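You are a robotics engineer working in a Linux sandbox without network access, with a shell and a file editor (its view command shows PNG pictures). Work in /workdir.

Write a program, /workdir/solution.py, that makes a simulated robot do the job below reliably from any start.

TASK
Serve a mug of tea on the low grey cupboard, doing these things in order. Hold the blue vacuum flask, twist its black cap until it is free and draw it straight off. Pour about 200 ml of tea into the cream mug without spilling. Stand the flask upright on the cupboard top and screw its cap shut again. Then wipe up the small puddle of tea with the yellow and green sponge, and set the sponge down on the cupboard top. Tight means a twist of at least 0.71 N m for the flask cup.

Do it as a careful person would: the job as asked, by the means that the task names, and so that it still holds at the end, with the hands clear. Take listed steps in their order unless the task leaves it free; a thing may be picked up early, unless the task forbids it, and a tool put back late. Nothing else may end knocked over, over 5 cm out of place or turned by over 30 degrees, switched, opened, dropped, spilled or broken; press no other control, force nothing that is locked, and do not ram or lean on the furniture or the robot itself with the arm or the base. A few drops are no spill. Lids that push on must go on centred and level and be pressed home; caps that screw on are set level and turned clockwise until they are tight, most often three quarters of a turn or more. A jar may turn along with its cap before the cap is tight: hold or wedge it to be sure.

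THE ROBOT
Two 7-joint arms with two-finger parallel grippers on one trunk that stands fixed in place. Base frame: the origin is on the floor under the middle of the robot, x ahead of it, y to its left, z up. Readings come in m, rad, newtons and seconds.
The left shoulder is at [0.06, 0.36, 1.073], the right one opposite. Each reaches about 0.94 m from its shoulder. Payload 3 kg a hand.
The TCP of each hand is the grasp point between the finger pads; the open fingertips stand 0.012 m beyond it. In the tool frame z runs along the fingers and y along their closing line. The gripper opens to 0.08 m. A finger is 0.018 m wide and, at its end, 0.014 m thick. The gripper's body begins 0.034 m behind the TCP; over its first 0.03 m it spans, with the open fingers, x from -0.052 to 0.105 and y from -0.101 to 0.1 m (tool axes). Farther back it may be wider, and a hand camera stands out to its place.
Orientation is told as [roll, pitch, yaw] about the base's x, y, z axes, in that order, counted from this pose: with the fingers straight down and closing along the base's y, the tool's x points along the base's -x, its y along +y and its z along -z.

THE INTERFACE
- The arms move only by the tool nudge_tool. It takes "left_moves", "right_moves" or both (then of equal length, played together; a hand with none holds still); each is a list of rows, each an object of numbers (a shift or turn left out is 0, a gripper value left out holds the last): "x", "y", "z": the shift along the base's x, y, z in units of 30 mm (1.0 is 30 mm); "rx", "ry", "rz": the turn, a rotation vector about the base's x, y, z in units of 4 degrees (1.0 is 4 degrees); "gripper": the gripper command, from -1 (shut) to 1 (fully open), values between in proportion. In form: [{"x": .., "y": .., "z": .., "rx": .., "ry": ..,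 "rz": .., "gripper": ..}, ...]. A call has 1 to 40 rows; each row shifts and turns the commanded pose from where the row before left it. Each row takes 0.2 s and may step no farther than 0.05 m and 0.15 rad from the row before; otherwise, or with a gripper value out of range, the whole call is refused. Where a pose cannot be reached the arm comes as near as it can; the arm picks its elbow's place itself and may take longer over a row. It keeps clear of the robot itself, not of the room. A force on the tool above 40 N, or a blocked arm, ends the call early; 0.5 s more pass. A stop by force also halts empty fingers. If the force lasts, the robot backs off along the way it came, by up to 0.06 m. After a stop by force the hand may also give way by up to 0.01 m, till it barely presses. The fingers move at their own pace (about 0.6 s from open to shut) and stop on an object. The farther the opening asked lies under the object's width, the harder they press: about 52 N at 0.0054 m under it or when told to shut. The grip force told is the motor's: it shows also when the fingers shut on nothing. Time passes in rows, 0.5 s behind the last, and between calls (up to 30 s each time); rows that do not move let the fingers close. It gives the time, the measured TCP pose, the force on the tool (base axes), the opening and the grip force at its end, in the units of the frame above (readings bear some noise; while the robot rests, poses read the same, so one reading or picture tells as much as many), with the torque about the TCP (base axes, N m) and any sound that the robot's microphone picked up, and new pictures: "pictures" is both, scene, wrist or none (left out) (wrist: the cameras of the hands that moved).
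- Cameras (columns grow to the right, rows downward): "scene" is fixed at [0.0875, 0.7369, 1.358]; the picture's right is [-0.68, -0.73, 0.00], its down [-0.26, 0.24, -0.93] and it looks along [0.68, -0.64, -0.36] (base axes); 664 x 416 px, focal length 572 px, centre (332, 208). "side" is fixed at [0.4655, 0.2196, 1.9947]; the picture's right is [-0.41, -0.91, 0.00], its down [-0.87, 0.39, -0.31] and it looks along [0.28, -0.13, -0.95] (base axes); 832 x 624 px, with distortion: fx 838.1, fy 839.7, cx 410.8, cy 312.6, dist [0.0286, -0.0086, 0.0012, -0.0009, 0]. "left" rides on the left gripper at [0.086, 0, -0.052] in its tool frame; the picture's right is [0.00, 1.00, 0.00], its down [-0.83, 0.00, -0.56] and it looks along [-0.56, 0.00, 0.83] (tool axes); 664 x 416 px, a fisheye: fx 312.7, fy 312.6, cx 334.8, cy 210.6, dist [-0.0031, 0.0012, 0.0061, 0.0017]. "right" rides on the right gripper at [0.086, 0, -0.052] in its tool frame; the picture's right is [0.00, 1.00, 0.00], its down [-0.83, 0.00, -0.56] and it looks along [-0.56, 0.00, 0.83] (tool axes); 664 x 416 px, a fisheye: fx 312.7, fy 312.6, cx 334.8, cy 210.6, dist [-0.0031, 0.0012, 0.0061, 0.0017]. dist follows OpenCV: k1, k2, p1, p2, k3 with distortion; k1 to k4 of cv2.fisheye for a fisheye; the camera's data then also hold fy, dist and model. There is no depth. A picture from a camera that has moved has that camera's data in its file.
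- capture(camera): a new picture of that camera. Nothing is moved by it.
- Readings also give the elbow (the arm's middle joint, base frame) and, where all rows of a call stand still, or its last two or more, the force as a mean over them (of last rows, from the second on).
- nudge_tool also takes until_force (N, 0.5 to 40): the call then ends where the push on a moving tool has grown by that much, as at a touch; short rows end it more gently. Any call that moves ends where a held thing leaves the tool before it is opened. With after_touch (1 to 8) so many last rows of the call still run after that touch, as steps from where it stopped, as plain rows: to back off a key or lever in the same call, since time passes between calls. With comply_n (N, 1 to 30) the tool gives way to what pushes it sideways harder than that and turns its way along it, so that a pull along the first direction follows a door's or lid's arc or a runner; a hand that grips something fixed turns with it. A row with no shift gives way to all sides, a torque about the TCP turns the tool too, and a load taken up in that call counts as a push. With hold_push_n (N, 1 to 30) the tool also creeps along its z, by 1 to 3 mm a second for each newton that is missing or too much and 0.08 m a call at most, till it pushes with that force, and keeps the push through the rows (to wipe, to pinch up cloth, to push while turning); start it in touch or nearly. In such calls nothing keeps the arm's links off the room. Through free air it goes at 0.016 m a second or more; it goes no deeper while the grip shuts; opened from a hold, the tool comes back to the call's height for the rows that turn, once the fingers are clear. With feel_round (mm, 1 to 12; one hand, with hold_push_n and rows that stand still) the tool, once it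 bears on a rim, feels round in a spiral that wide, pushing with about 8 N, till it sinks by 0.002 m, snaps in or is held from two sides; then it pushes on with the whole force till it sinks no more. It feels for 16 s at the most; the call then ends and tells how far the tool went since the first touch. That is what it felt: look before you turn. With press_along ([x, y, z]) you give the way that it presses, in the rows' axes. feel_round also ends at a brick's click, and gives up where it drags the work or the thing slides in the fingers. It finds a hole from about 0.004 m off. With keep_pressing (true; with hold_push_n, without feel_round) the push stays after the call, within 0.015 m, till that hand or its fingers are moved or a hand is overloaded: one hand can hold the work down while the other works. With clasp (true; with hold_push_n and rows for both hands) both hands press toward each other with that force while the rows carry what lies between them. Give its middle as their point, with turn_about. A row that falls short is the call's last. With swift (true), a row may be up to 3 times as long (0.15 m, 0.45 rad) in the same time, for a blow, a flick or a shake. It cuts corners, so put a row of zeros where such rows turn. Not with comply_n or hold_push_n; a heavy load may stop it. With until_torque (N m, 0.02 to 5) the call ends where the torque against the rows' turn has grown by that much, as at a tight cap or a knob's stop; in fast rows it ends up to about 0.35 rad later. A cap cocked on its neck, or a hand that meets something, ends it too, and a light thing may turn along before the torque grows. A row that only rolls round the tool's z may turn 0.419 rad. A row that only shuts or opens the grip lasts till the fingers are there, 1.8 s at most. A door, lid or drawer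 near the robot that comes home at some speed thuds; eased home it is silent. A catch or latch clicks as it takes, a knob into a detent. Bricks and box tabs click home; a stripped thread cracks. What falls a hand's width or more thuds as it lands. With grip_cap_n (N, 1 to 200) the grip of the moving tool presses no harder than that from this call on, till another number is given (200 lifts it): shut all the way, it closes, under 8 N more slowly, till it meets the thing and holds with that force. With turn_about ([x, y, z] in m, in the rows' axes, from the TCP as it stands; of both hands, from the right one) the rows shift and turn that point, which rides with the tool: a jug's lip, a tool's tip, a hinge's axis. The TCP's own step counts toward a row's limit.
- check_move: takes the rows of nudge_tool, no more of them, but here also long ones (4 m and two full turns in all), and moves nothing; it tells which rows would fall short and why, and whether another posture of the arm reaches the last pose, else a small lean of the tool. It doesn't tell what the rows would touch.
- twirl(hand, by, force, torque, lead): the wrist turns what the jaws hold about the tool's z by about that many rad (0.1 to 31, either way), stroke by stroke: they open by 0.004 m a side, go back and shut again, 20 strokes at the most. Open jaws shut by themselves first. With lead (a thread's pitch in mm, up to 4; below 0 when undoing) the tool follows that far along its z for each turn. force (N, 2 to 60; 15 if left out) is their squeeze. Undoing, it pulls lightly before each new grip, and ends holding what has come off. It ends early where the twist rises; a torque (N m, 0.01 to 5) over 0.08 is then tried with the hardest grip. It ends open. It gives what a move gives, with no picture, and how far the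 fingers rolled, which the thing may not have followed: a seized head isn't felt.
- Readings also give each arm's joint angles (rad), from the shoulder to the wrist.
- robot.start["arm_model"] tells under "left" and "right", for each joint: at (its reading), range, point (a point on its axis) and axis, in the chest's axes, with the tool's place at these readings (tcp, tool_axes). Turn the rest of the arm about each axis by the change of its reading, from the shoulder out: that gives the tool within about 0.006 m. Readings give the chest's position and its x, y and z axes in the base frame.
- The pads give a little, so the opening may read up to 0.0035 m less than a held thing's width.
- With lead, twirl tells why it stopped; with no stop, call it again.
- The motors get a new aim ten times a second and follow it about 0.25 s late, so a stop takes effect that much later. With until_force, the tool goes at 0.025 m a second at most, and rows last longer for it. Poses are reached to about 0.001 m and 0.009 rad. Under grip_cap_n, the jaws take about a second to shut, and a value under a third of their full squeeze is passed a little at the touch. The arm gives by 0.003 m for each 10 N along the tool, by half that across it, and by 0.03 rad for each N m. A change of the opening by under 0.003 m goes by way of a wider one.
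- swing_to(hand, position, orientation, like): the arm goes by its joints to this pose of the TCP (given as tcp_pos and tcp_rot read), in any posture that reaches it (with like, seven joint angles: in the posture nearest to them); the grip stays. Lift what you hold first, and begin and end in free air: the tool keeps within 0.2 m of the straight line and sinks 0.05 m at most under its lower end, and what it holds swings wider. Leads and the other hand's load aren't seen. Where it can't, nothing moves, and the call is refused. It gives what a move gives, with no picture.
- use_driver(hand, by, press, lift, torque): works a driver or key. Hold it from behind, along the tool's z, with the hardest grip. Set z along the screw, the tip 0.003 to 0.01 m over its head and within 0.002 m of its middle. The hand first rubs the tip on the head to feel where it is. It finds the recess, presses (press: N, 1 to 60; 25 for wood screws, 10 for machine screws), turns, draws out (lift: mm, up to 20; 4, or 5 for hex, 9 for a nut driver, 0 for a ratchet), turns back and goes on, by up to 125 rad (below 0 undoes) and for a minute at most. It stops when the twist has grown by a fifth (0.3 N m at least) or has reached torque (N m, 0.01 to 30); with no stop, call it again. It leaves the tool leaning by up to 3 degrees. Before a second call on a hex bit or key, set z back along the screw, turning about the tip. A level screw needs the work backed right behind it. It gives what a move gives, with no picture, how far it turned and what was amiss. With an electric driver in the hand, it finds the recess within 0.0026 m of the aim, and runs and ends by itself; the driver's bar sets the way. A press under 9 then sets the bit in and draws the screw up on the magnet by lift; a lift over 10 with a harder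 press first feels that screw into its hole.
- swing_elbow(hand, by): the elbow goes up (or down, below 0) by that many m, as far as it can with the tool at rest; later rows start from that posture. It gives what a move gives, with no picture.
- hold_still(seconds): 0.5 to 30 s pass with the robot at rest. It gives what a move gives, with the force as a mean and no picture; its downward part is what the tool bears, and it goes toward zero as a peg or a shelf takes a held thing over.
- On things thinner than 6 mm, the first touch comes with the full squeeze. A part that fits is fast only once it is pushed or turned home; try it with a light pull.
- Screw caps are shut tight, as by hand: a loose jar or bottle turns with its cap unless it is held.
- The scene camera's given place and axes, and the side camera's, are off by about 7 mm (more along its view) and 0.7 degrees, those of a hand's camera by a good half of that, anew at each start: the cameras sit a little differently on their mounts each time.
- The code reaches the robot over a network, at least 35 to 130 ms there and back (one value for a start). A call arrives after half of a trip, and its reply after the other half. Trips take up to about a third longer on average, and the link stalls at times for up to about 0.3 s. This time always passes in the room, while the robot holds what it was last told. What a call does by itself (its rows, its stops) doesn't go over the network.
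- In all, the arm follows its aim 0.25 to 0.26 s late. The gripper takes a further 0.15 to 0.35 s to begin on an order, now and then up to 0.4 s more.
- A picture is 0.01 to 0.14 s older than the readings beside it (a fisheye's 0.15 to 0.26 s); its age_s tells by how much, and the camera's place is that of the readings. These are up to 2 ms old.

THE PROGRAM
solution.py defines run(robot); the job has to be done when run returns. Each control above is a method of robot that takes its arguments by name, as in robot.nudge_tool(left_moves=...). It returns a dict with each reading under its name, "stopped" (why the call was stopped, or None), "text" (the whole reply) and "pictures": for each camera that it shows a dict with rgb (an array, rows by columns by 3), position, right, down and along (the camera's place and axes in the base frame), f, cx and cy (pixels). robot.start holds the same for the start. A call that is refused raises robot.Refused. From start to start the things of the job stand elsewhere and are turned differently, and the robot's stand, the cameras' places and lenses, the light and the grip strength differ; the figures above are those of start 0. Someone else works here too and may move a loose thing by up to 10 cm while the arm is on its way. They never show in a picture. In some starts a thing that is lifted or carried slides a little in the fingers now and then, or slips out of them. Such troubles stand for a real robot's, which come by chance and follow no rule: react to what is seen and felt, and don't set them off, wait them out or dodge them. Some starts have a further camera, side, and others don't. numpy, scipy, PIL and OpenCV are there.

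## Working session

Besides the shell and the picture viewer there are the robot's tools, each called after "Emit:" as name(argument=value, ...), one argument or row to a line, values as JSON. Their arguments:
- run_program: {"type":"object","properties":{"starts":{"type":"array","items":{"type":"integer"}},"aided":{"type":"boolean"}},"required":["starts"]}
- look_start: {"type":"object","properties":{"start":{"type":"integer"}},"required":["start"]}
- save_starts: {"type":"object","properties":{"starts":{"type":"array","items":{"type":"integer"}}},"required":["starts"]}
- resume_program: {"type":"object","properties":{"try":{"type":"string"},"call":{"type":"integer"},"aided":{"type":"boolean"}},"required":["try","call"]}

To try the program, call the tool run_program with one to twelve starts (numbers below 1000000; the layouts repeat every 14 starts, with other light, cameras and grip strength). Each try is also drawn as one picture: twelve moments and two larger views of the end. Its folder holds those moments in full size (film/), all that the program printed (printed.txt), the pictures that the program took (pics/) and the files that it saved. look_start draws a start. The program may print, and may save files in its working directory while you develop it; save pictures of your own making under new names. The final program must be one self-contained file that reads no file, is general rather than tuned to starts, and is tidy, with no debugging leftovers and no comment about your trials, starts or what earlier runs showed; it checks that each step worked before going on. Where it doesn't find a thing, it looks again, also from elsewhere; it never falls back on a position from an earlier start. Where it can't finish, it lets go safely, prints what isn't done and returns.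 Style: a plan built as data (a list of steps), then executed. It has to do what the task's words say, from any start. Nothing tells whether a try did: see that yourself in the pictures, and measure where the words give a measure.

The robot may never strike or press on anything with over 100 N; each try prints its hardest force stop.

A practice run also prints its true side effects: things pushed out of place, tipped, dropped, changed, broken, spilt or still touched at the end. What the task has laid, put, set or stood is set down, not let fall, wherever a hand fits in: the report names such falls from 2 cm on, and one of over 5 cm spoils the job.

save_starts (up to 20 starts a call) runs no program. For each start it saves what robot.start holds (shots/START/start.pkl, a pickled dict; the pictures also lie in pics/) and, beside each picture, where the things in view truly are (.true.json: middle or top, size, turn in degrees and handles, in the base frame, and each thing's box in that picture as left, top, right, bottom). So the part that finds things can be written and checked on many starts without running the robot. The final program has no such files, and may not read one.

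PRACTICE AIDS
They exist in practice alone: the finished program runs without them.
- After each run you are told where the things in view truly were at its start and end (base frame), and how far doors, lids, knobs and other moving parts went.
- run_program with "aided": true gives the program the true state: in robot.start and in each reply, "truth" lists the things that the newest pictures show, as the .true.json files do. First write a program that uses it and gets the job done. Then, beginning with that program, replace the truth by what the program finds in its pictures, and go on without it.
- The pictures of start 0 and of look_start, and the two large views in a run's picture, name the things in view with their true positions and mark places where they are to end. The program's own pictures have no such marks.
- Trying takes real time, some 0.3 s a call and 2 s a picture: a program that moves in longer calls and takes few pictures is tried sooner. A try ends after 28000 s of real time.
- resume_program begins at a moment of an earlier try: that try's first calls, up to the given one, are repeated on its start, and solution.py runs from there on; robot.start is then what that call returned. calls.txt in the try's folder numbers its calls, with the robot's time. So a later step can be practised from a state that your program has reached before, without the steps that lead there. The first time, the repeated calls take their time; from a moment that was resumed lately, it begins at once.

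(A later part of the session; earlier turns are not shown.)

```bash
cd /workdir; ls; ls src dev; wc -l src/*; cat src/a_geom.py
```

```text
dev
m_scene.png
m_side.png
pics
runs
shots
solution.py
src
start0
summ.py
z.png
z2.png
dev:
aid0.py
base.py
body.py
c_vision_old.py
cam.py
common.py
data.py
e1.py
e2.py
e3.py
e4.py
e5.py
kin.py
model.py
p1.py
p2.py
p3.py
p4.py
p5.py
p6.py
t1.py
t2.py
t3.py
t4.py
t5.py
v1.py
v2.py
v3.py
v4.py
v5.py
v6.py
v7.py
v8.py
vc.py
w1.py
w10.py
w2.py
w3.py
w4.py
w5.py
w6.py
w7.py
w8.py
w9.py
x1.py
x2.py
x3.py
x4.py
xhead.py

src:
a_geom.py
b_plan.py
c_vision.py
d_body.py
e_job.py
  305 src/a_geom.py
  358 src/b_plan.py
  303 src/c_vision.py
  105 src/d_body.py
  237 src/e_job.py
 1308 total
"""Serve a mug of tea: open the flask, pour, shut the flask again, wipe up the puddle.

One hand holds the flask from the side and pours; the other works the cap from above and
watches the pour. Things are found in the hand cameras, moves are planned on a model of the
arms, and the tea is weighed at the wrist. The job itself is the list PLAN at the end.
"""
import warnings
from dataclasses import dataclass, field, replace

import cv2
import numpy as np
from scipy import ndimage
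from scipy.spatial.transform import Rotation

# Sizes of the things, in m; heights count from the surface they stand on.
FLASK_R, NECK_R, CAP_R = 0.0375, 0.028, 0.0365
FOOT_TOP, SHOULDER, MOUTH, CAP_RIM, CAP_TOP = 0.012, 0.195, 0.253, 0.199, 0.265
MUG_R, MUG_H, HANDLE_REACH = 0.039, 0.095, 0.077
SPONGE_SIZE = np.array([0.09, 0.06, 0.032])
TOP_SIZE = np.array([0.40, 0.80])

# Where the hands take hold.
FLASK_GRIP, CAP_GRIP, SPONGE_GRIP = 0.165, 0.243, 0.021
PALM_GAP = 0.003    # the flask's axis lies this far beyond the TCP when it touches the palm
CAP_LIFT = 0.078    # draws the cap clear of the neck
BACK_OFF = 0.065    # an open hand is clear of a thing this far behind its grasp

UP = np.array([0.0, 0.0, 1.0])
FINGERS_DOWN = np.diag([-1.0, 1.0, -1.0])
HANDS = ("right", "left")
OTHER = {"right": "left", "left": "right"}


# ---------------------------------------------------------------- geometry

def norm(v):
    return np.linalg.norm(v, axis=-1)


def unit(v):
    v = np.asarray(v, float)
    return v / np.maximum(norm(v), 1e-12)[..., None]


def wrap(angle, period=2 * np.pi):
    return (angle + period / 2) % period - period / 2


def heading(azimuth):
    """The level unit vector(s) of this azimuth."""
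    return np.stack([np.cos(azimuth), np.sin(azimuth), np.zeros(np.shape(azimuth))], -1)


def azimuth_of(v):
    return np.arctan2(v[..., 1], v[..., 0])


def turn(rotvec):
    rotvec = np.asarray(rotvec, float)
    return Rotation.from_rotvec(rotvec.reshape(-1, 3)).as_matrix().reshape(rotvec.shape + (3,))


def turn_between(start, end):
    """The rotation vector(s) that take the axes start to the axes end."""
    step = end @ np.swapaxes(start, -1, -2)
    return Rotation.from_matrix(step.reshape(-1, 3, 3)).as_rotvec().reshape(step.shape[:-1])


def apply(axes, v):
    return (axes @ np.asarray(v, float)[..., None])[..., 0]


def side_axes(azimuth, roll=0.0):
    """A level hand that points along azimuth with its camera underneath, then rolled."""
    z = heading(azimuth)
    x = np.broadcast_to(-UP, z.shape)
    return turn(z * np.asarray(roll)[..., None]) @ np.stack([x, np.cross(z, x), z], -1)


def top_axes(azimuth, lean=0.0):
    """A hand from above whose camera looks along azimuth and whose fingers lean that way."""
    yaw = turn(np.multiply.outer(azimuth, UP))
    return yaw @ turn(np.multiply.outer(lean, [0.0, -1.0, 0.0])) @ FINGERS_DOWN


def grid(*values):
    """Every combination of the values, as one flat array for each."""
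    return [g.ravel() for g in np.meshgrid(*values, indexing="ij")]


def ring(radius, count):
    return radius * heading(np.arange(count) * 2 * np.pi / count)


# ---------------------------------------------------------------- the robot's body
# Bodies are sets of balls, each a row of x, y, z and radius.

def hand_balls(opening):
    balls = [(0, y, -0.054, 0.021) for y in np.linspace(-0.081, 0.081, 7)]
    balls += [(0, y, -0.083, 0.029) for y in np.linspace(-0.075, 0.075, 5)]
    balls += [(0.089, 0, -0.057, 0.023), (0.055, 0, -0.08, 0.014), (-0.036, 0, -0.063, 0.025)]
    balls += [(0, 0, -0.13, 0.046), (0, 0, -0.17, 0.048), (0, 0, -0.207, 0.05), (0, 0, -0.24, 0.05)]
    for side in (-1, 1):
        finger = side * opening / 2
        balls += [(0, finger + side * 0.007, 0.003, 0.01), (0, finger + side * 0.013, -0.013, 0.012),
                  (0, finger + side * 0.016, -0.028, 0.012), (0, side * 0.06, -0.125, 0.03),
                  (0.01, side * 0.093, -0.043, 0.009), (-0.01, side * 0.093, -0.043, 0.009)]
    return np.array(balls)


def placed(balls, pos, axes):
    """Balls given in a frame, at one or many poses of that frame."""
    centres = balls[:, :3] @ np.swapaxes(axes, -1, -2) + np.asarray(pos)[..., None, :]
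    radii = np.broadcast_to(balls[:, 3:], centres.shape[:-1] + (1,))
    return np.concatenate([centres, radii], -1)


def gap_between(balls, others):
    """For each set of balls, its distance to the one set others (at most 0.1 m)."""
    flat, others = balls.reshape(-1, 4), others.reshape(-1, 4)
    beyond = np.maximum(flat[:, :3].min(0) - others[:, :3], others[:, :3] - flat[:, :3].max(0))
    gap = np.full(len(flat), 0.1)
    for other in others[beyond.max(1) < 0.22]:
        offset = flat[:, :3] - other[:3]
        gap = np.minimum(gap, np.sqrt(np.einsum("ij,ij->i", offset, offset)) - flat[:, 3] - other[3])
    return gap.reshape(balls.shape[:-1]).min(-1)


OPEN_HAND = hand_balls(0.08)
CAP_HAND = np.vstack([hand_balls(0.074), [(0, 0, 0.015, 0.048)]])
SPONGE_HAND = np.vstack([hand_balls(0.05), [(x, 0, -0.008, 0.02) for x in (-0.035, 0.035)]])


@dataclass
class Hold:
    """How the flask sits in the hand: its foot and its axis, in tool axes."""
    foot: np.ndarray = field(default_factory=lambda: np.array([FLASK_GRIP, 0.0, PALM_GAP]))
    axis: np.ndarray = field(default_factory=lambda: np.array([-1.0, 0.0, 0.0]))

    def tool_axes(self, azimuth, tilt=0.0):
        """The tool's axes that give the flask this tilt, sideways to the hand's azimuth."""
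        return side_axes(azimuth, tilt) @ turn(np.cross(self.axis, [-1.0, 0.0, 0.0]))

    def standing(self, foot, azimuth):
        axes = self.tool_axes(azimuth)
        return foot - apply(axes, self.foot), axes

    def lip(self, side):
        """The point of the mouth that the tea runs over when the hand rolls to this side."""
        outward = unit(np.cross([0.0, 0.0, side], self.axis))
        return self.foot + MOUTH * self.axis + NECK_R * outward

    def balls(self):
        """The hand with the flask, less the flask's foot, which may rest on the cupboard."""
        flask = [(0, 0, z, FLASK_R) for z in np.linspace(0.052, 0.16, 5)]
        flask += [(0, 0, 0.2, NECK_R), (0, 0, 0.225, NECK_R)]
        for z, radius in ((0.024, FLASK_R), (SHOULDER - 0.008, FLASK_R), (MOUTH - 0.008, NECK_R)):
            flask += [(x, y, z, 0.009) for x, y, _ in ring(radius - 0.008, 8)]
        across = unit(np.cross([0.0, 0.0, 1.0], self.axis))
        frame = np.stack([across, np.cross(self.axis, across), self.axis], 1)
        return np.vstack([hand_balls(0.074), placed(np.array(flask), self.foot, frame)])


class Arm:
    """Kinematics of one arm, for whole batches of postures at once."""

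    SEEDS = np.array([(j1, 0.6, 0.2 - j1, 1.7, j5, 1.1, j7) for j1 in (-0.4, 0.2, 0.9)
                      for j5 in (-2.0, 0.0, 2.0) for j7 in (-2.3, 0.7)])
    HOME = np.array([0.0, -0.35, 0.0, 1.9, 0.0, 1.59, 0.0])
    LINK_RADII = np.array([0.056, 0.058, 0.045, 0.05, 0.06, 0.06, 0.065, 0.065, 0.065, 0.065, 0.07])

    def __init__(self, model, chest):
        self.rest = np.array(model["at"])
        self.low, self.high = np.array(model["range"]).T
        self.points = np.array(model["point"]) + chest
        self.directions = unit(model["axis"])
        self.tcp = np.array(model["tcp"]) + chest
        self.tool = Rotation.from_matrix(np.array(model["tool_axes"]).T).as_matrix()
        self.shoulder = self.points[0]
        self.skews = [np.cross(np.eye(3), d) for d in self.directions]

    def frames(self, q):
        """The TCP, the tool's axes, and a point and a direction for each joint."""
        change = np.asarray(q) - self.rest
        rot, shift, points, directions = np.eye(3), np.zeros(change.shape[:-1] + (3,)), [], []
        for i, skew in enumerate(self.skews):
            angle = change[..., i, None, None]
            points.append(rot @ self.points[i] + shift)
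            rot = rot @ (np.eye(3) + np.sin(angle) * skew + (1 - np.cos(angle)) * (skew @ skew))
            directions.append(rot @ self.directions[i])
            shift = points[-1] - rot @ self.points[i]
        return rot @ self.tcp + shift, rot @ self.tool, np.stack(points, -2), np.stack(directions, -2)

    def solve(self, q, pos, axes, steps):
        """The postures near q that reach these poses, and whether they do."""
        low, high = self.low + 0.08, self.high - 0.08
        low[3] = 0.58
        for step in range(steps + 1):
            now, now_axes, points, directions = self.frames(q)
            spin = np.cross(now_axes, axes, axisa=-2, axisb=-2).sum(-2)
            cosine = ((now_axes * axes).sum((-1, -2)) - 1) / 2
            angle = np.arctan2(norm(spin) / 2, cosine)
            error = np.concatenate([pos - now, 0.3 * angle[..., None] * unit(spin)], -1)
            if step == steps:
                return q, norm(error) < 0.0015
            jac = np.concatenate([np.cross(directions, now[..., None, :] - points), 0.3 * directions], -1)
            gram = np.swapaxes(jac, -1, -2) @ jac + 1e-4 * np.eye(6)
            change = (jac @ np.linalg.solve(gram, error[..., None]))[..., 0]
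            change *= np.minimum(1, 0.4 / (np.abs(change).max(-1, keepdims=True) + 1e-9))
            q = np.clip(q + change, low, high)

    def postures(self, pos, axes):
        """Elbow-up postures for a batch of poses: for each, its pose's index and its joints."""
        index, seed = grid(np.arange(len(pos)), np.arange(len(self.SEEDS)))
        q, reached = self.solve(self.SEEDS[seed], pos[index], axes[index], 30)
        good = reached & (self.frames(q)[2][:, 3, 2] > self.shoulder[2] - 0.03) & (np.abs(q[:, 0]) < 1.5)
        index, q = index[good], q[good]
        _, first = np.unique(np.c_[index, np.round(q / 0.5)], axis=0, return_index=True)
        return index[first], q[first]

    def trace(self, q, pos, axes):
        """Follow paths (step, path, ...) from the postures q: the joints, and which paths work."""
        q, joints, good = np.broadcast_to(q, pos.shape[1:-1] + (7,)), [], True
        for step_pos, step_axes in zip(pos, axes):
            new, reached = self.solve(q, step_pos, step_axes, 3)
            good = good & reached & (np.abs(new - q).max(-1) < 0.6)
            joints.append(new)
            q = new
        return np.array(joints), good

    def strain(self, q):
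        """A cost that grows near the joints' limits and near full stretch."""
        margin = np.minimum(q - self.low, self.high - q)
        margin[..., 3] = np.minimum(q[..., 3] - 0.45, margin[..., 3])
        return np.exp(-margin / 0.25).sum(-1) + 0.05 * q[..., 2] ** 2

    def balls(self, q, hand):
        pos, axes, points, directions = self.frames(q)
        shoulder, upper, elbow, wrist = (points[..., i, :] for i in (0, 2, 3, 4))
        back = directions[..., 4, :]
        back = back * np.sign((back * (elbow - wrist)).sum(-1, keepdims=True))
        bulge, hinge = directions[..., 5, :], directions[..., 3, :]
        links = np.stack([wrist, wrist + 0.072 * bulge, wrist + 0.085 * bulge + 0.08 * back,
                          wrist + 0.05 * bulge + 0.16 * back, wrist + 0.23 * back, wrist + 0.31 * back,
                          elbow + 0.055 * hinge, elbow - 0.055 * hinge, 0.7 * upper + 0.3 * shoulder,
                          0.4 * upper + 0.6 * shoulder, shoulder], -2)
        radii = np.broadcast_to(self.LINK_RADII[:, None], links.shape[:-1] + (1,))
        return np.concatenate([placed(hand, pos, axes), np.concatenate([links, radii], -1)], -2)


# ---------------------------------------------------------------- the room

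@dataclass
class Scene:
    """Where things are. Points lie on the cupboard top; a thing that is in a hand is None."""
    top: np.ndarray = None
    top_yaw: float = 0.0
    flask: np.ndarray = None
    mug: np.ndarray = None
    handle: float = 0.0
    sponge: np.ndarray = None
    sponge_yaw: float = 0.0
    puddle: np.ndarray = None

    def on_top(self, points):
        """The points in the cupboard top's own axes, x toward the wall."""
        return (points - self.top) @ turn(self.top_yaw * UP)

    def inside(self, points):
        """How far the points lie inside the edges of the top."""
        return (TOP_SIZE / 2 - np.abs(self.on_top(points)[..., :2])).min(-1)

    def spots(self, step, margin=0.0):
        """A grid of points over the top."""
        x, y = np.meshgrid(*(np.arange(margin - half, half - margin, step) for half in TOP_SIZE / 2), indexing="ij")
        return self.top + np.stack([x, y, 0 * x], -1) @ turn(-self.top_yaw * UP)

    def posts(self):
        """The things as upright cylinders: foot, radius, height."""
        posts = [(self.mug, MUG_R, MUG_H)]
        posts += [(self.mug + r * heading(self.handle), 0.01, MUG_H - 0.008) for r in (0.052, HANDLE_REACH - 0.009)]
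        if self.flask is not None:
            posts.append((self.flask, FLASK_R, CAP_TOP))
        if self.sponge is not None:
            posts.append((self.sponge, 0.054, 0.045))
        return posts

    def clearance(self, balls, top=True):
        """For each set of balls, its distance to the things, the wall and (if asked) the cupboard."""
        if self.top is None:
            return np.ones(balls.shape[:-2])

        def solid(sideways, above):
            outside = np.hypot(np.maximum(sideways, 0), np.maximum(above, 0))
            return outside + np.minimum(np.maximum(sideways, above), 0)

        local = self.on_top(balls[..., :3])
        distance = TOP_SIZE[0] / 2 - local[..., 0]
        if top:
            edge = np.maximum(-local[..., 0] - TOP_SIZE[0] / 2 - 0.025, np.abs(local[..., 1]) - TOP_SIZE[1] / 2)
            distance = np.minimum(distance, solid(edge, local[..., 2]))
        for foot, radius, height in self.posts():
            sideways = np.hypot(balls[..., 0] - foot[0], balls[..., 1] - foot[1]) - radius
            distance = np.minimum(distance, solid(sideways, local[..., 2] - height))
        return (distance - balls[..., 3]).min(-1)
```

```bash
cd /workdir; cat src/b_plan.py
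```

```text
# ---------------------------------------------------------------- planning
# Each planner lays out many candidate paths, follows them all on the arm's model and keeps the cheapest.

AZIMUTHS = np.radians(np.arange(-165, 181, 15.0))
TILTS = np.radians(np.r_[0:80:8.0, 80:101:4.0])
LOW_CARRY, HIGH_CARRY = 0.018, MUG_H + 0.025
MIN_GAP = 0.007


@dataclass
class Path:
    """Tool poses with the joints expected at each."""
    pos: np.ndarray
    axes: np.ndarray
    joints: np.ndarray
    cost: float

    def __getitem__(self, part):
        return Path(self.pos[part], self.axes[part], self.joints[part], self.cost)


def rate(arm, scene, hand, q, pos, axes, extra=0.0, top=True):
    """Follow the candidate paths; return the feasible ones as (index, Path), cheapest first."""
    axes = np.broadcast_to(axes, pos.shape + (3,))
    joints, good = arm.trace(q, pos, axes)
    index = np.flatnonzero(good)
    if not len(index):
        return []
    gap = scene.clearance(arm.balls(joints[:, index], hand), top).min(0)
    cost = arm.strain(joints[:, index]).max(0) + 3 * np.exp(-np.maximum(gap, 0) / 0.008)
    cost = cost + np.broadcast_to(extra, good.shape)[index]
    return [(index[k], Path(pos[:, index[k]], axes[:, index[k]], joints[:, index[k]], cost[k]))
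            for k in np.argsort(cost) if gap[k] > MIN_GAP]


def best_of_each(options, keys):
    """Of the options that share a key, only the first."""
    seen = {}
    for index, path in options:
        seen.setdefault(keys[index], path)
    return list(seen.items())


def flask_grasps(arm, scene):
    """Side grasps as (azimuth, path); the path leads from the grasp straight back."""
    pos, axes = Hold().standing(scene.flask, AZIMUTHS)
    index, q = arm.postures(pos, axes)
    back = np.linspace(0, BACK_OFF, 4)[:, None, None] * heading(AZIMUTHS[index])
    options = rate(arm, replace(scene, flask=None), OPEN_HAND, q, pos[index] - back, axes[index])
    return best_of_each(options, AZIMUTHS[index])


def cap_grasps(arm, scene, foot):
    """Grasps of the cap from above; each path leads from the grasp straight up."""
    azimuth = azimuth_of(foot - arm.shoulder)
    pos = foot + np.multiply.outer(CAP_GRIP + np.linspace(0, CAP_LIFT, 4), UP)
    axes = top_axes(azimuth)
    _, q = arm.postures(pos[:1], axes[None])
    q = q[np.abs(q[:, 4]) < 1.0]
    paths = np.broadcast_to(pos[:, None], (len(pos), len(q), 3))
    return [path for _, path in rate(arm, replace(scene, flask=None), OPEN_HAND, q, paths, axes)]


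def carries(arm, scene, hold, q, start, start_azimuth, end, end_azimuth, extra=0.0):
    """Ways to carry the flask upright from foot to foot, for a batch of such jobs: (job, path)."""
    count = max(np.size(start_azimuth), np.size(end_azimuth))
    job, way = grid(np.arange(count), np.arange(4))
    lift = np.array([LOW_CARRY, LOW_CARRY, LOW_CARRY, HIGH_CARRY])[way]
    bulge = np.array([0.0, 0.11, -0.11, 0.0])[way]
    start, end = (np.broadcast_to(p, (count, 3))[job] for p in (start, end))
    first, last = (np.broadcast_to(a, count)[job] for a in (start_azimuth, end_azimuth))
    along = np.r_[0, 0, 0, np.linspace(0, 1, 13), 1, 1, 1][:, None]
    raised = np.r_[0, 0.33, 0.67, np.ones(13), 0.67, 0.33, 0][:, None]
    feet = start + along[..., None] * (end - start)
    feet += (bulge * np.sin(np.pi * along))[..., None] * unit(np.cross(UP, end - start))
    feet[..., 2] += raised * (scene.top[2] + lift - feet[..., 2])
    overhang = np.maximum(0, FLASK_R - scene.inside(feet).min(0))
    extra = np.broadcast_to(extra, count)[job] + np.array([0, 0.15, 0.15, 0.7])[way] + 6 * overhang
    pos, axes = hold.standing(feet, first + along * wrap(last - first))
    q = np.broadcast_to(q, (count, 7))[job]
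    options = rate(arm, replace(scene, flask=None), hold.balls(), q, pos, axes, extra)
    return best_of_each(options, job)


def tilt_poses(scene, hold, azimuth, side):
    """Poses that tip the flask through TILTS with its lip as low over the mug as is safe."""
    axes = hold.tool_axes(np.full(len(TILTS), azimuth), side * TILTS)
    toward = side * np.cross(heading(azimuth), UP)
    short = np.interp(TILTS, np.radians([0, 48]), [0.075, 0.008])
    pos = scene.mug - np.outer(short, toward) - apply(axes, hold.lip(side))
    heights = np.arange(MUG_H + 0.015, MOUTH + HIGH_CARRY + 0.01, 0.005)
    trial = pos[:, None] + np.outer(heights, UP)
    gap = replace(scene, flask=None).clearance(placed(hold.balls(), trial, axes[:, None]))
    foot = trial[..., 2] + apply(axes, hold.foot)[:, 2:] - FLASK_R * np.sin(TILTS)[:, None]
    blocked = (gap < 0.012) | (foot < scene.top[2] + LOW_CARRY)
    height = np.where(blocked, heights + 0.005, heights[0]).max(1)
    height = np.maximum(height, np.r_[height[0], height[:-1] - 0.045])
    height = np.maximum.accumulate(height[::-1])[::-1]
    return pos + np.outer(height, UP), axes, np.interp(np.radians(80), TILTS, height) - MUG_H


@dataclass
class Pour:
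    azimuth: float
    side: int
    tilt: Path
    carry: Path = None


def tilts(arm, scene, hold):
    """The ways in which this arm can tip the flask over the mug, cheapest first."""
    radial = azimuth_of(scene.mug - arm.shoulder)
    azimuth, side = grid(AZIMUTHS[np.abs(wrap(AZIMUTHS - radial)) < 1.9], [-1, 1])
    pos, axes, drop = (np.array(a) for a in zip(*(tilt_poses(scene, hold, *way) for way in zip(azimuth, side))))
    index, q = arm.postures(pos[:, 0], axes[:, 0])
    options = rate(arm, replace(scene, flask=None), hold.balls(), q, pos[index].swapaxes(0, 1),
                   axes[index].swapaxes(0, 1), 20 * drop[index])
    return [(Pour(azimuth[i], side[i], path), 20 * drop[i]) for i, path in best_of_each(options, index)]


def plan_pour(arm, scene, hold, q, ways):
    """The cheapest carry and tilt from the posture q, or None."""
    if not ways:
        return None
    pos, axes = arm.frames(q)[:2]
    ends = np.array([way.tilt.pos[0] + way.tilt.axes[0] @ hold.foot for way, _ in ways])
    options = carries(arm, scene, hold, q, pos + axes @ hold.foot, azimuth_of(axes[:, 2]),
                      ends, np.array([way.azimuth for way, _ in ways]))
    if not options:
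        return None
    paths = [ways[job][0].tilt for job, _ in options]
    tipped = rate(arm, replace(scene, flask=None), hold.balls(), np.array([c.joints[-1] for _, c in options]),
                  np.stack([p.pos for p in paths], 1), np.stack([p.axes for p in paths], 1),
                  np.array([carry.cost + ways[job][1] for job, carry in options]))
    if not tipped:
        return None
    job, carry = options[tipped[0][0]]
    return replace(ways[job][0], tilt=tipped[0][1], carry=carry)


def work_spots(scene, arms, holder):
    """Places for the flask where the other hand can reach its cap, as (cost, foot), cheapest first."""
    x, y = grid(np.arange(-0.15, 0.151, 0.025), np.arange(-0.35, 0.351, 0.025))
    spots = np.vstack([scene.flask, scene.top + np.c_[x, y, 0 * x] @ turn(-scene.top_yaw * UP)])
    room = np.min([norm((spots - foot)[:, :2]) - radius - FLASK_R
                   for foot, radius, _ in replace(scene, flask=None).posts()], 0)
    wet = norm(spots - scene.puddle.mean(0))
    stretch = norm((spots - arms[OTHER[holder]].shoulder)[:, :2])
    moved = norm(spots - scene.flask)
    cost = (2 * moved + 0.3 * (moved > 0) + 25 * np.maximum(0, 0.19 - wet) + 15 * np.maximum(0, 0.06 - room)
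            + 15 * np.maximum(0, 0.16 - norm(spots - scene.sponge)) + 10 * np.maximum(0, stretch - 0.72))
    good = (stretch < 0.755) & (wet > 0.125) & ((room > 0.025) | (moved == 0))
    return [(cost[i], spots[i]) for i in np.argsort(cost) if good[i]]


@dataclass
class Station:
    """Which hand holds the flask, how it takes it and where it stands it to be opened."""
    holder: str
    grasp: Path
    spot: np.ndarray
    azimuth: float
    cost: float


def station_at(scene, arms, holder, spot, grasps, ways):
    arm, capper, hold = arms[holder], arms[OTHER[holder]], Hold()
    cap = cap_grasps(capper, scene, spot)
    if not cap:
        return None
    twirling = np.vstack([capper.balls(cap[0].joints[0], OPEN_HAND)[-15:],
                          [(*(spot + p + 0.305 * UP), 0.03) for p in ring(0.085, 12)]])
    if np.array_equal(spot, scene.flask):
        options = [(grasp, azimuth, grasp.joints[0], grasp.cost) for azimuth, grasp in grasps]
    else:
        radial = azimuth_of(spot - arm.shoulder)
        which, last = grid(np.arange(len(grasps)), AZIMUTHS[np.abs(wrap(AZIMUTHS - radial)) < 1.5])
        first = np.array([grasps[i][0] for i in which])
        near = np.abs(wrap(last - first)) < 1.1
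        which, first, last = which[near], first[near], last[near]
        paths = carries(arm, scene, hold, np.array([grasps[i][1].joints[0] for i in which]), scene.flask, first,
                        spot, last, np.array([grasps[i][1].cost for i in which]))
        options = [(grasps[which[job]][1], last[job], path.joints[-1], path.cost) for job, path in paths]
    tried = 0
    for grasp, azimuth, q, cost in options:
        pos, axes = hold.standing(spot, azimuth)
        leave = pos - np.linspace(0, BACK_OFF, 4)[:, None, None] * heading(azimuth)
        if gap_between(arm.balls(q, OPEN_HAND), twirling) < 0.02 or not rate(
                arm, replace(scene, flask=None), OPEN_HAND, q, leave, axes):
            continue
        pour = plan_pour(arm, scene, hold, q, ways) if ways else None
        if pour or not ways:
            return Station(holder, grasp, spot, azimuth, cost + (pour.tilt.cost if pour else 0))
        tried += 1
        if tried == 2:
            break
    return None


def plan_station(scene, arms, pouring=True):
    """The cheapest way to hold and open the flask (and to pour from that same hold), or None."""
    found = []
    for holder in HANDS:
        grasps = flask_grasps(arms[holder], scene)[:5]
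        ways = tilts(arms[holder], scene, Hold())[:8] if grasps and pouring else None
        if not grasps or ways == []:
            continue
        tried, successes = [], 0
        for cost, spot in work_spots(scene, arms, holder):
            if any(norm(spot - other) < 0.045 for other in tried):
                continue
            tried.append(spot)
            station = station_at(scene, arms, holder, spot, grasps, ways)
            if station:
                wiping = plan_sponge(replace(scene, flask=spot), arms)
                found.append(replace(station, cost=station.cost + cost + (wiping[0] if wiping else 20)))
                successes += wiping is not None
            if successes == 2 or len(tried) == 14:
                break
    return min(found, key=lambda station: station.cost, default=None)


def sponge_grasps(arm, scene):
    """Grasps across the sponge, leaning where it lies far off; each path leads from the grasp back."""
    facing, skew, lean, shift = grid([0, np.pi], np.radians([-15, 0, 15]), np.radians(np.arange(-48, 25, 12)),
                                     [-0.015, 0, 0.015])
    outward = np.cos(scene.sponge_yaw + facing - azimuth_of(scene.sponge - arm.shoulder))
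    useful = (lean * outward >= 0) & (shift * outward <= 0) & ((lean != 0) | (skew == 0))
    facing, skew, lean, shift = (a[useful] for a in (facing, skew, lean, shift))
    pos = scene.sponge + SPONGE_GRIP * UP + shift[:, None] * heading(scene.sponge_yaw + facing)
    axes = top_axes(scene.sponge_yaw + facing + skew, lean)
    index, q = arm.postures(pos, axes)
    back = np.linspace(0, 0.085, 4)[:, None, None] * unit(axes[index][..., 2] - 0.6 * UP)
    extra = (np.abs(lean) + 2 * np.abs(skew) + 25 * np.abs(shift))[index]
    raised = replace(scene, sponge=None)
    options = rate(arm, raised, OPEN_HAND, q, pos[index] - back, axes[index], extra, top=False)
    options = [(i, path) for i, path in options if raised.clearance(arm.balls(path.joints[0], OPEN_HAND)) > 0.003]
    return [path for _, path in best_of_each(options, index)]


def wipe_strokes(puddle, yaw):
    """Points for the sponge's middle: lanes across the whole puddle, each there and back."""
    along, across = heading(yaw), heading(yaw + np.pi / 2)
    middle = puddle.mean(0)
    u, v = (puddle - middle) @ along, (puddle - middle) @ across
    spare = max(0.004, (np.ptp(u) + 0.03 - SPONGE_SIZE[0]) / 2)
    length = max(0.03, np.ptp(v) / 2 + 0.004)
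    middle = middle + (u.max() + u.min()) / 2 * along + (v.max() + v.min()) / 2 * across
    corners = [(lane * spare, end * length) for lane in (-1, 0, 1) for end in (-1, 1, -1)]
    return np.array([middle + a * along + b * across for a, b in corners])


def plan_wipe(arm, scene, q, pos, axes):
    """Take the sponge from the grasp (pos, axes) to the puddle and over it: (carry, strokes), or None."""
    offset, now = pos - scene.sponge, arm.frames(q)[0]
    spin, way = grid(np.radians(np.arange(-120, 121, 15.0)), np.arange(4))
    strokes = np.stack([wipe_strokes(scene.puddle, scene.sponge_yaw + s) for s in spin], 1)
    strokes = strokes + apply(turn(np.outer(spin, UP)), offset)
    along = np.r_[0, 0, np.linspace(0, 1, 13), 1, 1][:, None]
    raised = np.r_[0, 0.5, np.ones(13), 0.5, 0][:, None]
    carry = now + along[..., None] * (strokes[0] - now)
    bulge = np.array([0.0, 0.1, -0.1, 0.0])[way] * np.sin(np.pi * along)
    carry += bulge[..., None] * unit(np.cross(UP, strokes[0] - now))
    carry[..., 2] += raised * (pos[2] + np.array([0.018, 0.018, 0.018, 0.11])[way] - carry[..., 2])
    spun = np.vstack([along * spin, np.broadcast_to(spin, strokes.shape[:2])])
    extra = 0.15 * np.abs(spin) + np.array([0, 0.15, 0.15, 0.5])[way]
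    options = rate(arm, replace(scene, sponge=None), SPONGE_HAND, q, np.vstack([carry, strokes]),
                   turn(spun[..., None] * UP) @ axes, extra, top=False)
    for _, path in options:
        if scene.clearance(arm.balls(path.joints, SPONGE_HAND)[:, -11:]).min() > 0.01:
            return path[:len(carry)], path[len(carry) - 1:]
    return None


def plan_sponge(scene, arms):
    """The cost, the hand and the grasp with which the puddle is best wiped, or None."""
    grasps = sorted(((path, hand) for hand in HANDS for path in sponge_grasps(arms[hand], scene)[:4]),
                    key=lambda option: option[0].cost)
    found = []
    for grasp, hand in grasps:
        wipe = plan_wipe(arms[hand], scene, grasp.joints[0], grasp.pos[0], grasp.axes[0])
        if wipe:
            found.append((grasp.cost + wipe[0].cost, hand, grasp))
        if len(found) == 2:
            break
    return min(found, key=lambda option: option[0], default=None)


CAMERA_AT = np.array([0.086, 0.0, -0.052])


def viewpoints(arm, scene, hand, q_now, target, others, slope):
    """Postures, best first and far apart, from which the hand's camera has a free view of the target.

    slope is the wished angle of the view below the level. An empty hand may also turn its camera
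    to the far side, which lets it look straight down on distant things.
    """
    side, down, distance, turned = grid(np.radians([-70, -35, 0, 35, 70]), [0.6, 0.85, 1.1, 1.35],
                                        [0.26, 0.34, 0.44, 0.58, 0.75], [0, 1] if hand is OPEN_HAND else [0])
    azimuth = azimuth_of(target - arm.shoulder) + side
    eye = target - distance[:, None] * (np.cos(down)[:, None] * heading(azimuth) - np.outer(np.sin(down), UP))
    axes = top_axes(azimuth + np.pi * turned, np.where(turned, down - np.pi / 2 - 0.55, np.pi / 2 - down - 0.26))
    seeds = np.tile([0.0, 0.1, 0.0, 1.7, 0.0, 1.2, 0.0], (len(eye), 1))
    seeds[:, 6] = 2.2 * turned * np.sign(side)
    q, good = arm.solve(seeds, eye - axes @ CAMERA_AT, axes, 25)
    balls = arm.balls(q, hand)
    good &= (scene.clearance(balls) > 0.04) & (gap_between(balls, others) > 0.05)
    good &= arm.frames(q)[2][:, 3, 2] > arm.shoulder[2]
    blockers = others if scene.flask is None else np.vstack(
        [others, [(*(scene.flask + z * UP), FLASK_R) for z in np.linspace(0.03, 0.24, 6)]])
    share = np.linspace(0.2, 1, 17)[:, None]
    sight = np.concatenate([target + share * (eye - target)[:, None], np.tile(0.06 * (1 - share), (len(eye), 1, 1))], -1)
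    cost = (5 * distance + 2.5 * np.abs(down - slope) + arm.strain(q) + 0.1 * np.abs(q - q_now).sum(1)
            + np.clip(-100 * gap_between(sight, blockers), 0, 4))
    chosen = []
    for i in np.argsort(cost):
        if good[i] and all(norm(eye[i] - eye[k]) > 0.14 for k in chosen):
            chosen.append(i)
    return q[chosen]


def route(arm, scene, hand, start, goal, others):
    """Postures to pass through, moving the joints evenly, from start to goal; None if there is no way."""
    def gap(q):
        balls = arm.balls(q, hand)
        return np.minimum(scene.clearance(balls), gap_between(balls, others) - 0.01)

    start_gap, goal_gap = gap(start), gap(goal)

    def free(a, b):
        q = a + np.linspace(0, 1, 30)[:, None, None] * (b - a)
        need = np.minimum(start_gap + 0.03 * norm(q - start), goal_gap + 0.03 * norm(q - goal)) - 0.003
        return (gap(q) >= np.minimum(need, 0.03)).all(0)

    if free(start[None], goal[None])[0]:
        return [goal]
    nodes = [start, goal, arm.HOME]
    for q in (start, goal):
        pos, axes = arm.frames(q)[:2]
        inward = unit((arm.shoulder - pos) * [1, 1, 0])
        up, back, near = (a[1:, None] for a in grid([0, 0.1, 0.24], [0, 0.08], [0, 0.14]))
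        away, reached = arm.solve(np.tile(q, (len(up), 1)), pos + up * UP - back * axes[:, 2] + near * inward, axes, 12)
        nodes += [*away[reached], np.r_[arm.HOME[:4], q[4:]]]
    nodes = np.array(nodes)
    i, j = np.triu_indices(len(nodes), 1)
    length = np.full((len(nodes), len(nodes)), np.inf)
    length[i, j] = length[j, i] = np.where(free(nodes[i], nodes[j]), 0.3 + norm(nodes[i] - nodes[j]), np.inf)
    to_goal = np.where(np.arange(len(nodes)) == 1, 0.0, np.inf)
    for _ in range(5):
        to_goal = np.minimum(to_goal, (length + to_goal).min(1))
    if np.isinf(to_goal[0]):
        return None
    way = [0]
    while way[-1] != 1:
        way.append(np.argmin(length[way[-1]] + to_goal))
    return list(nodes[way[1:]])
```

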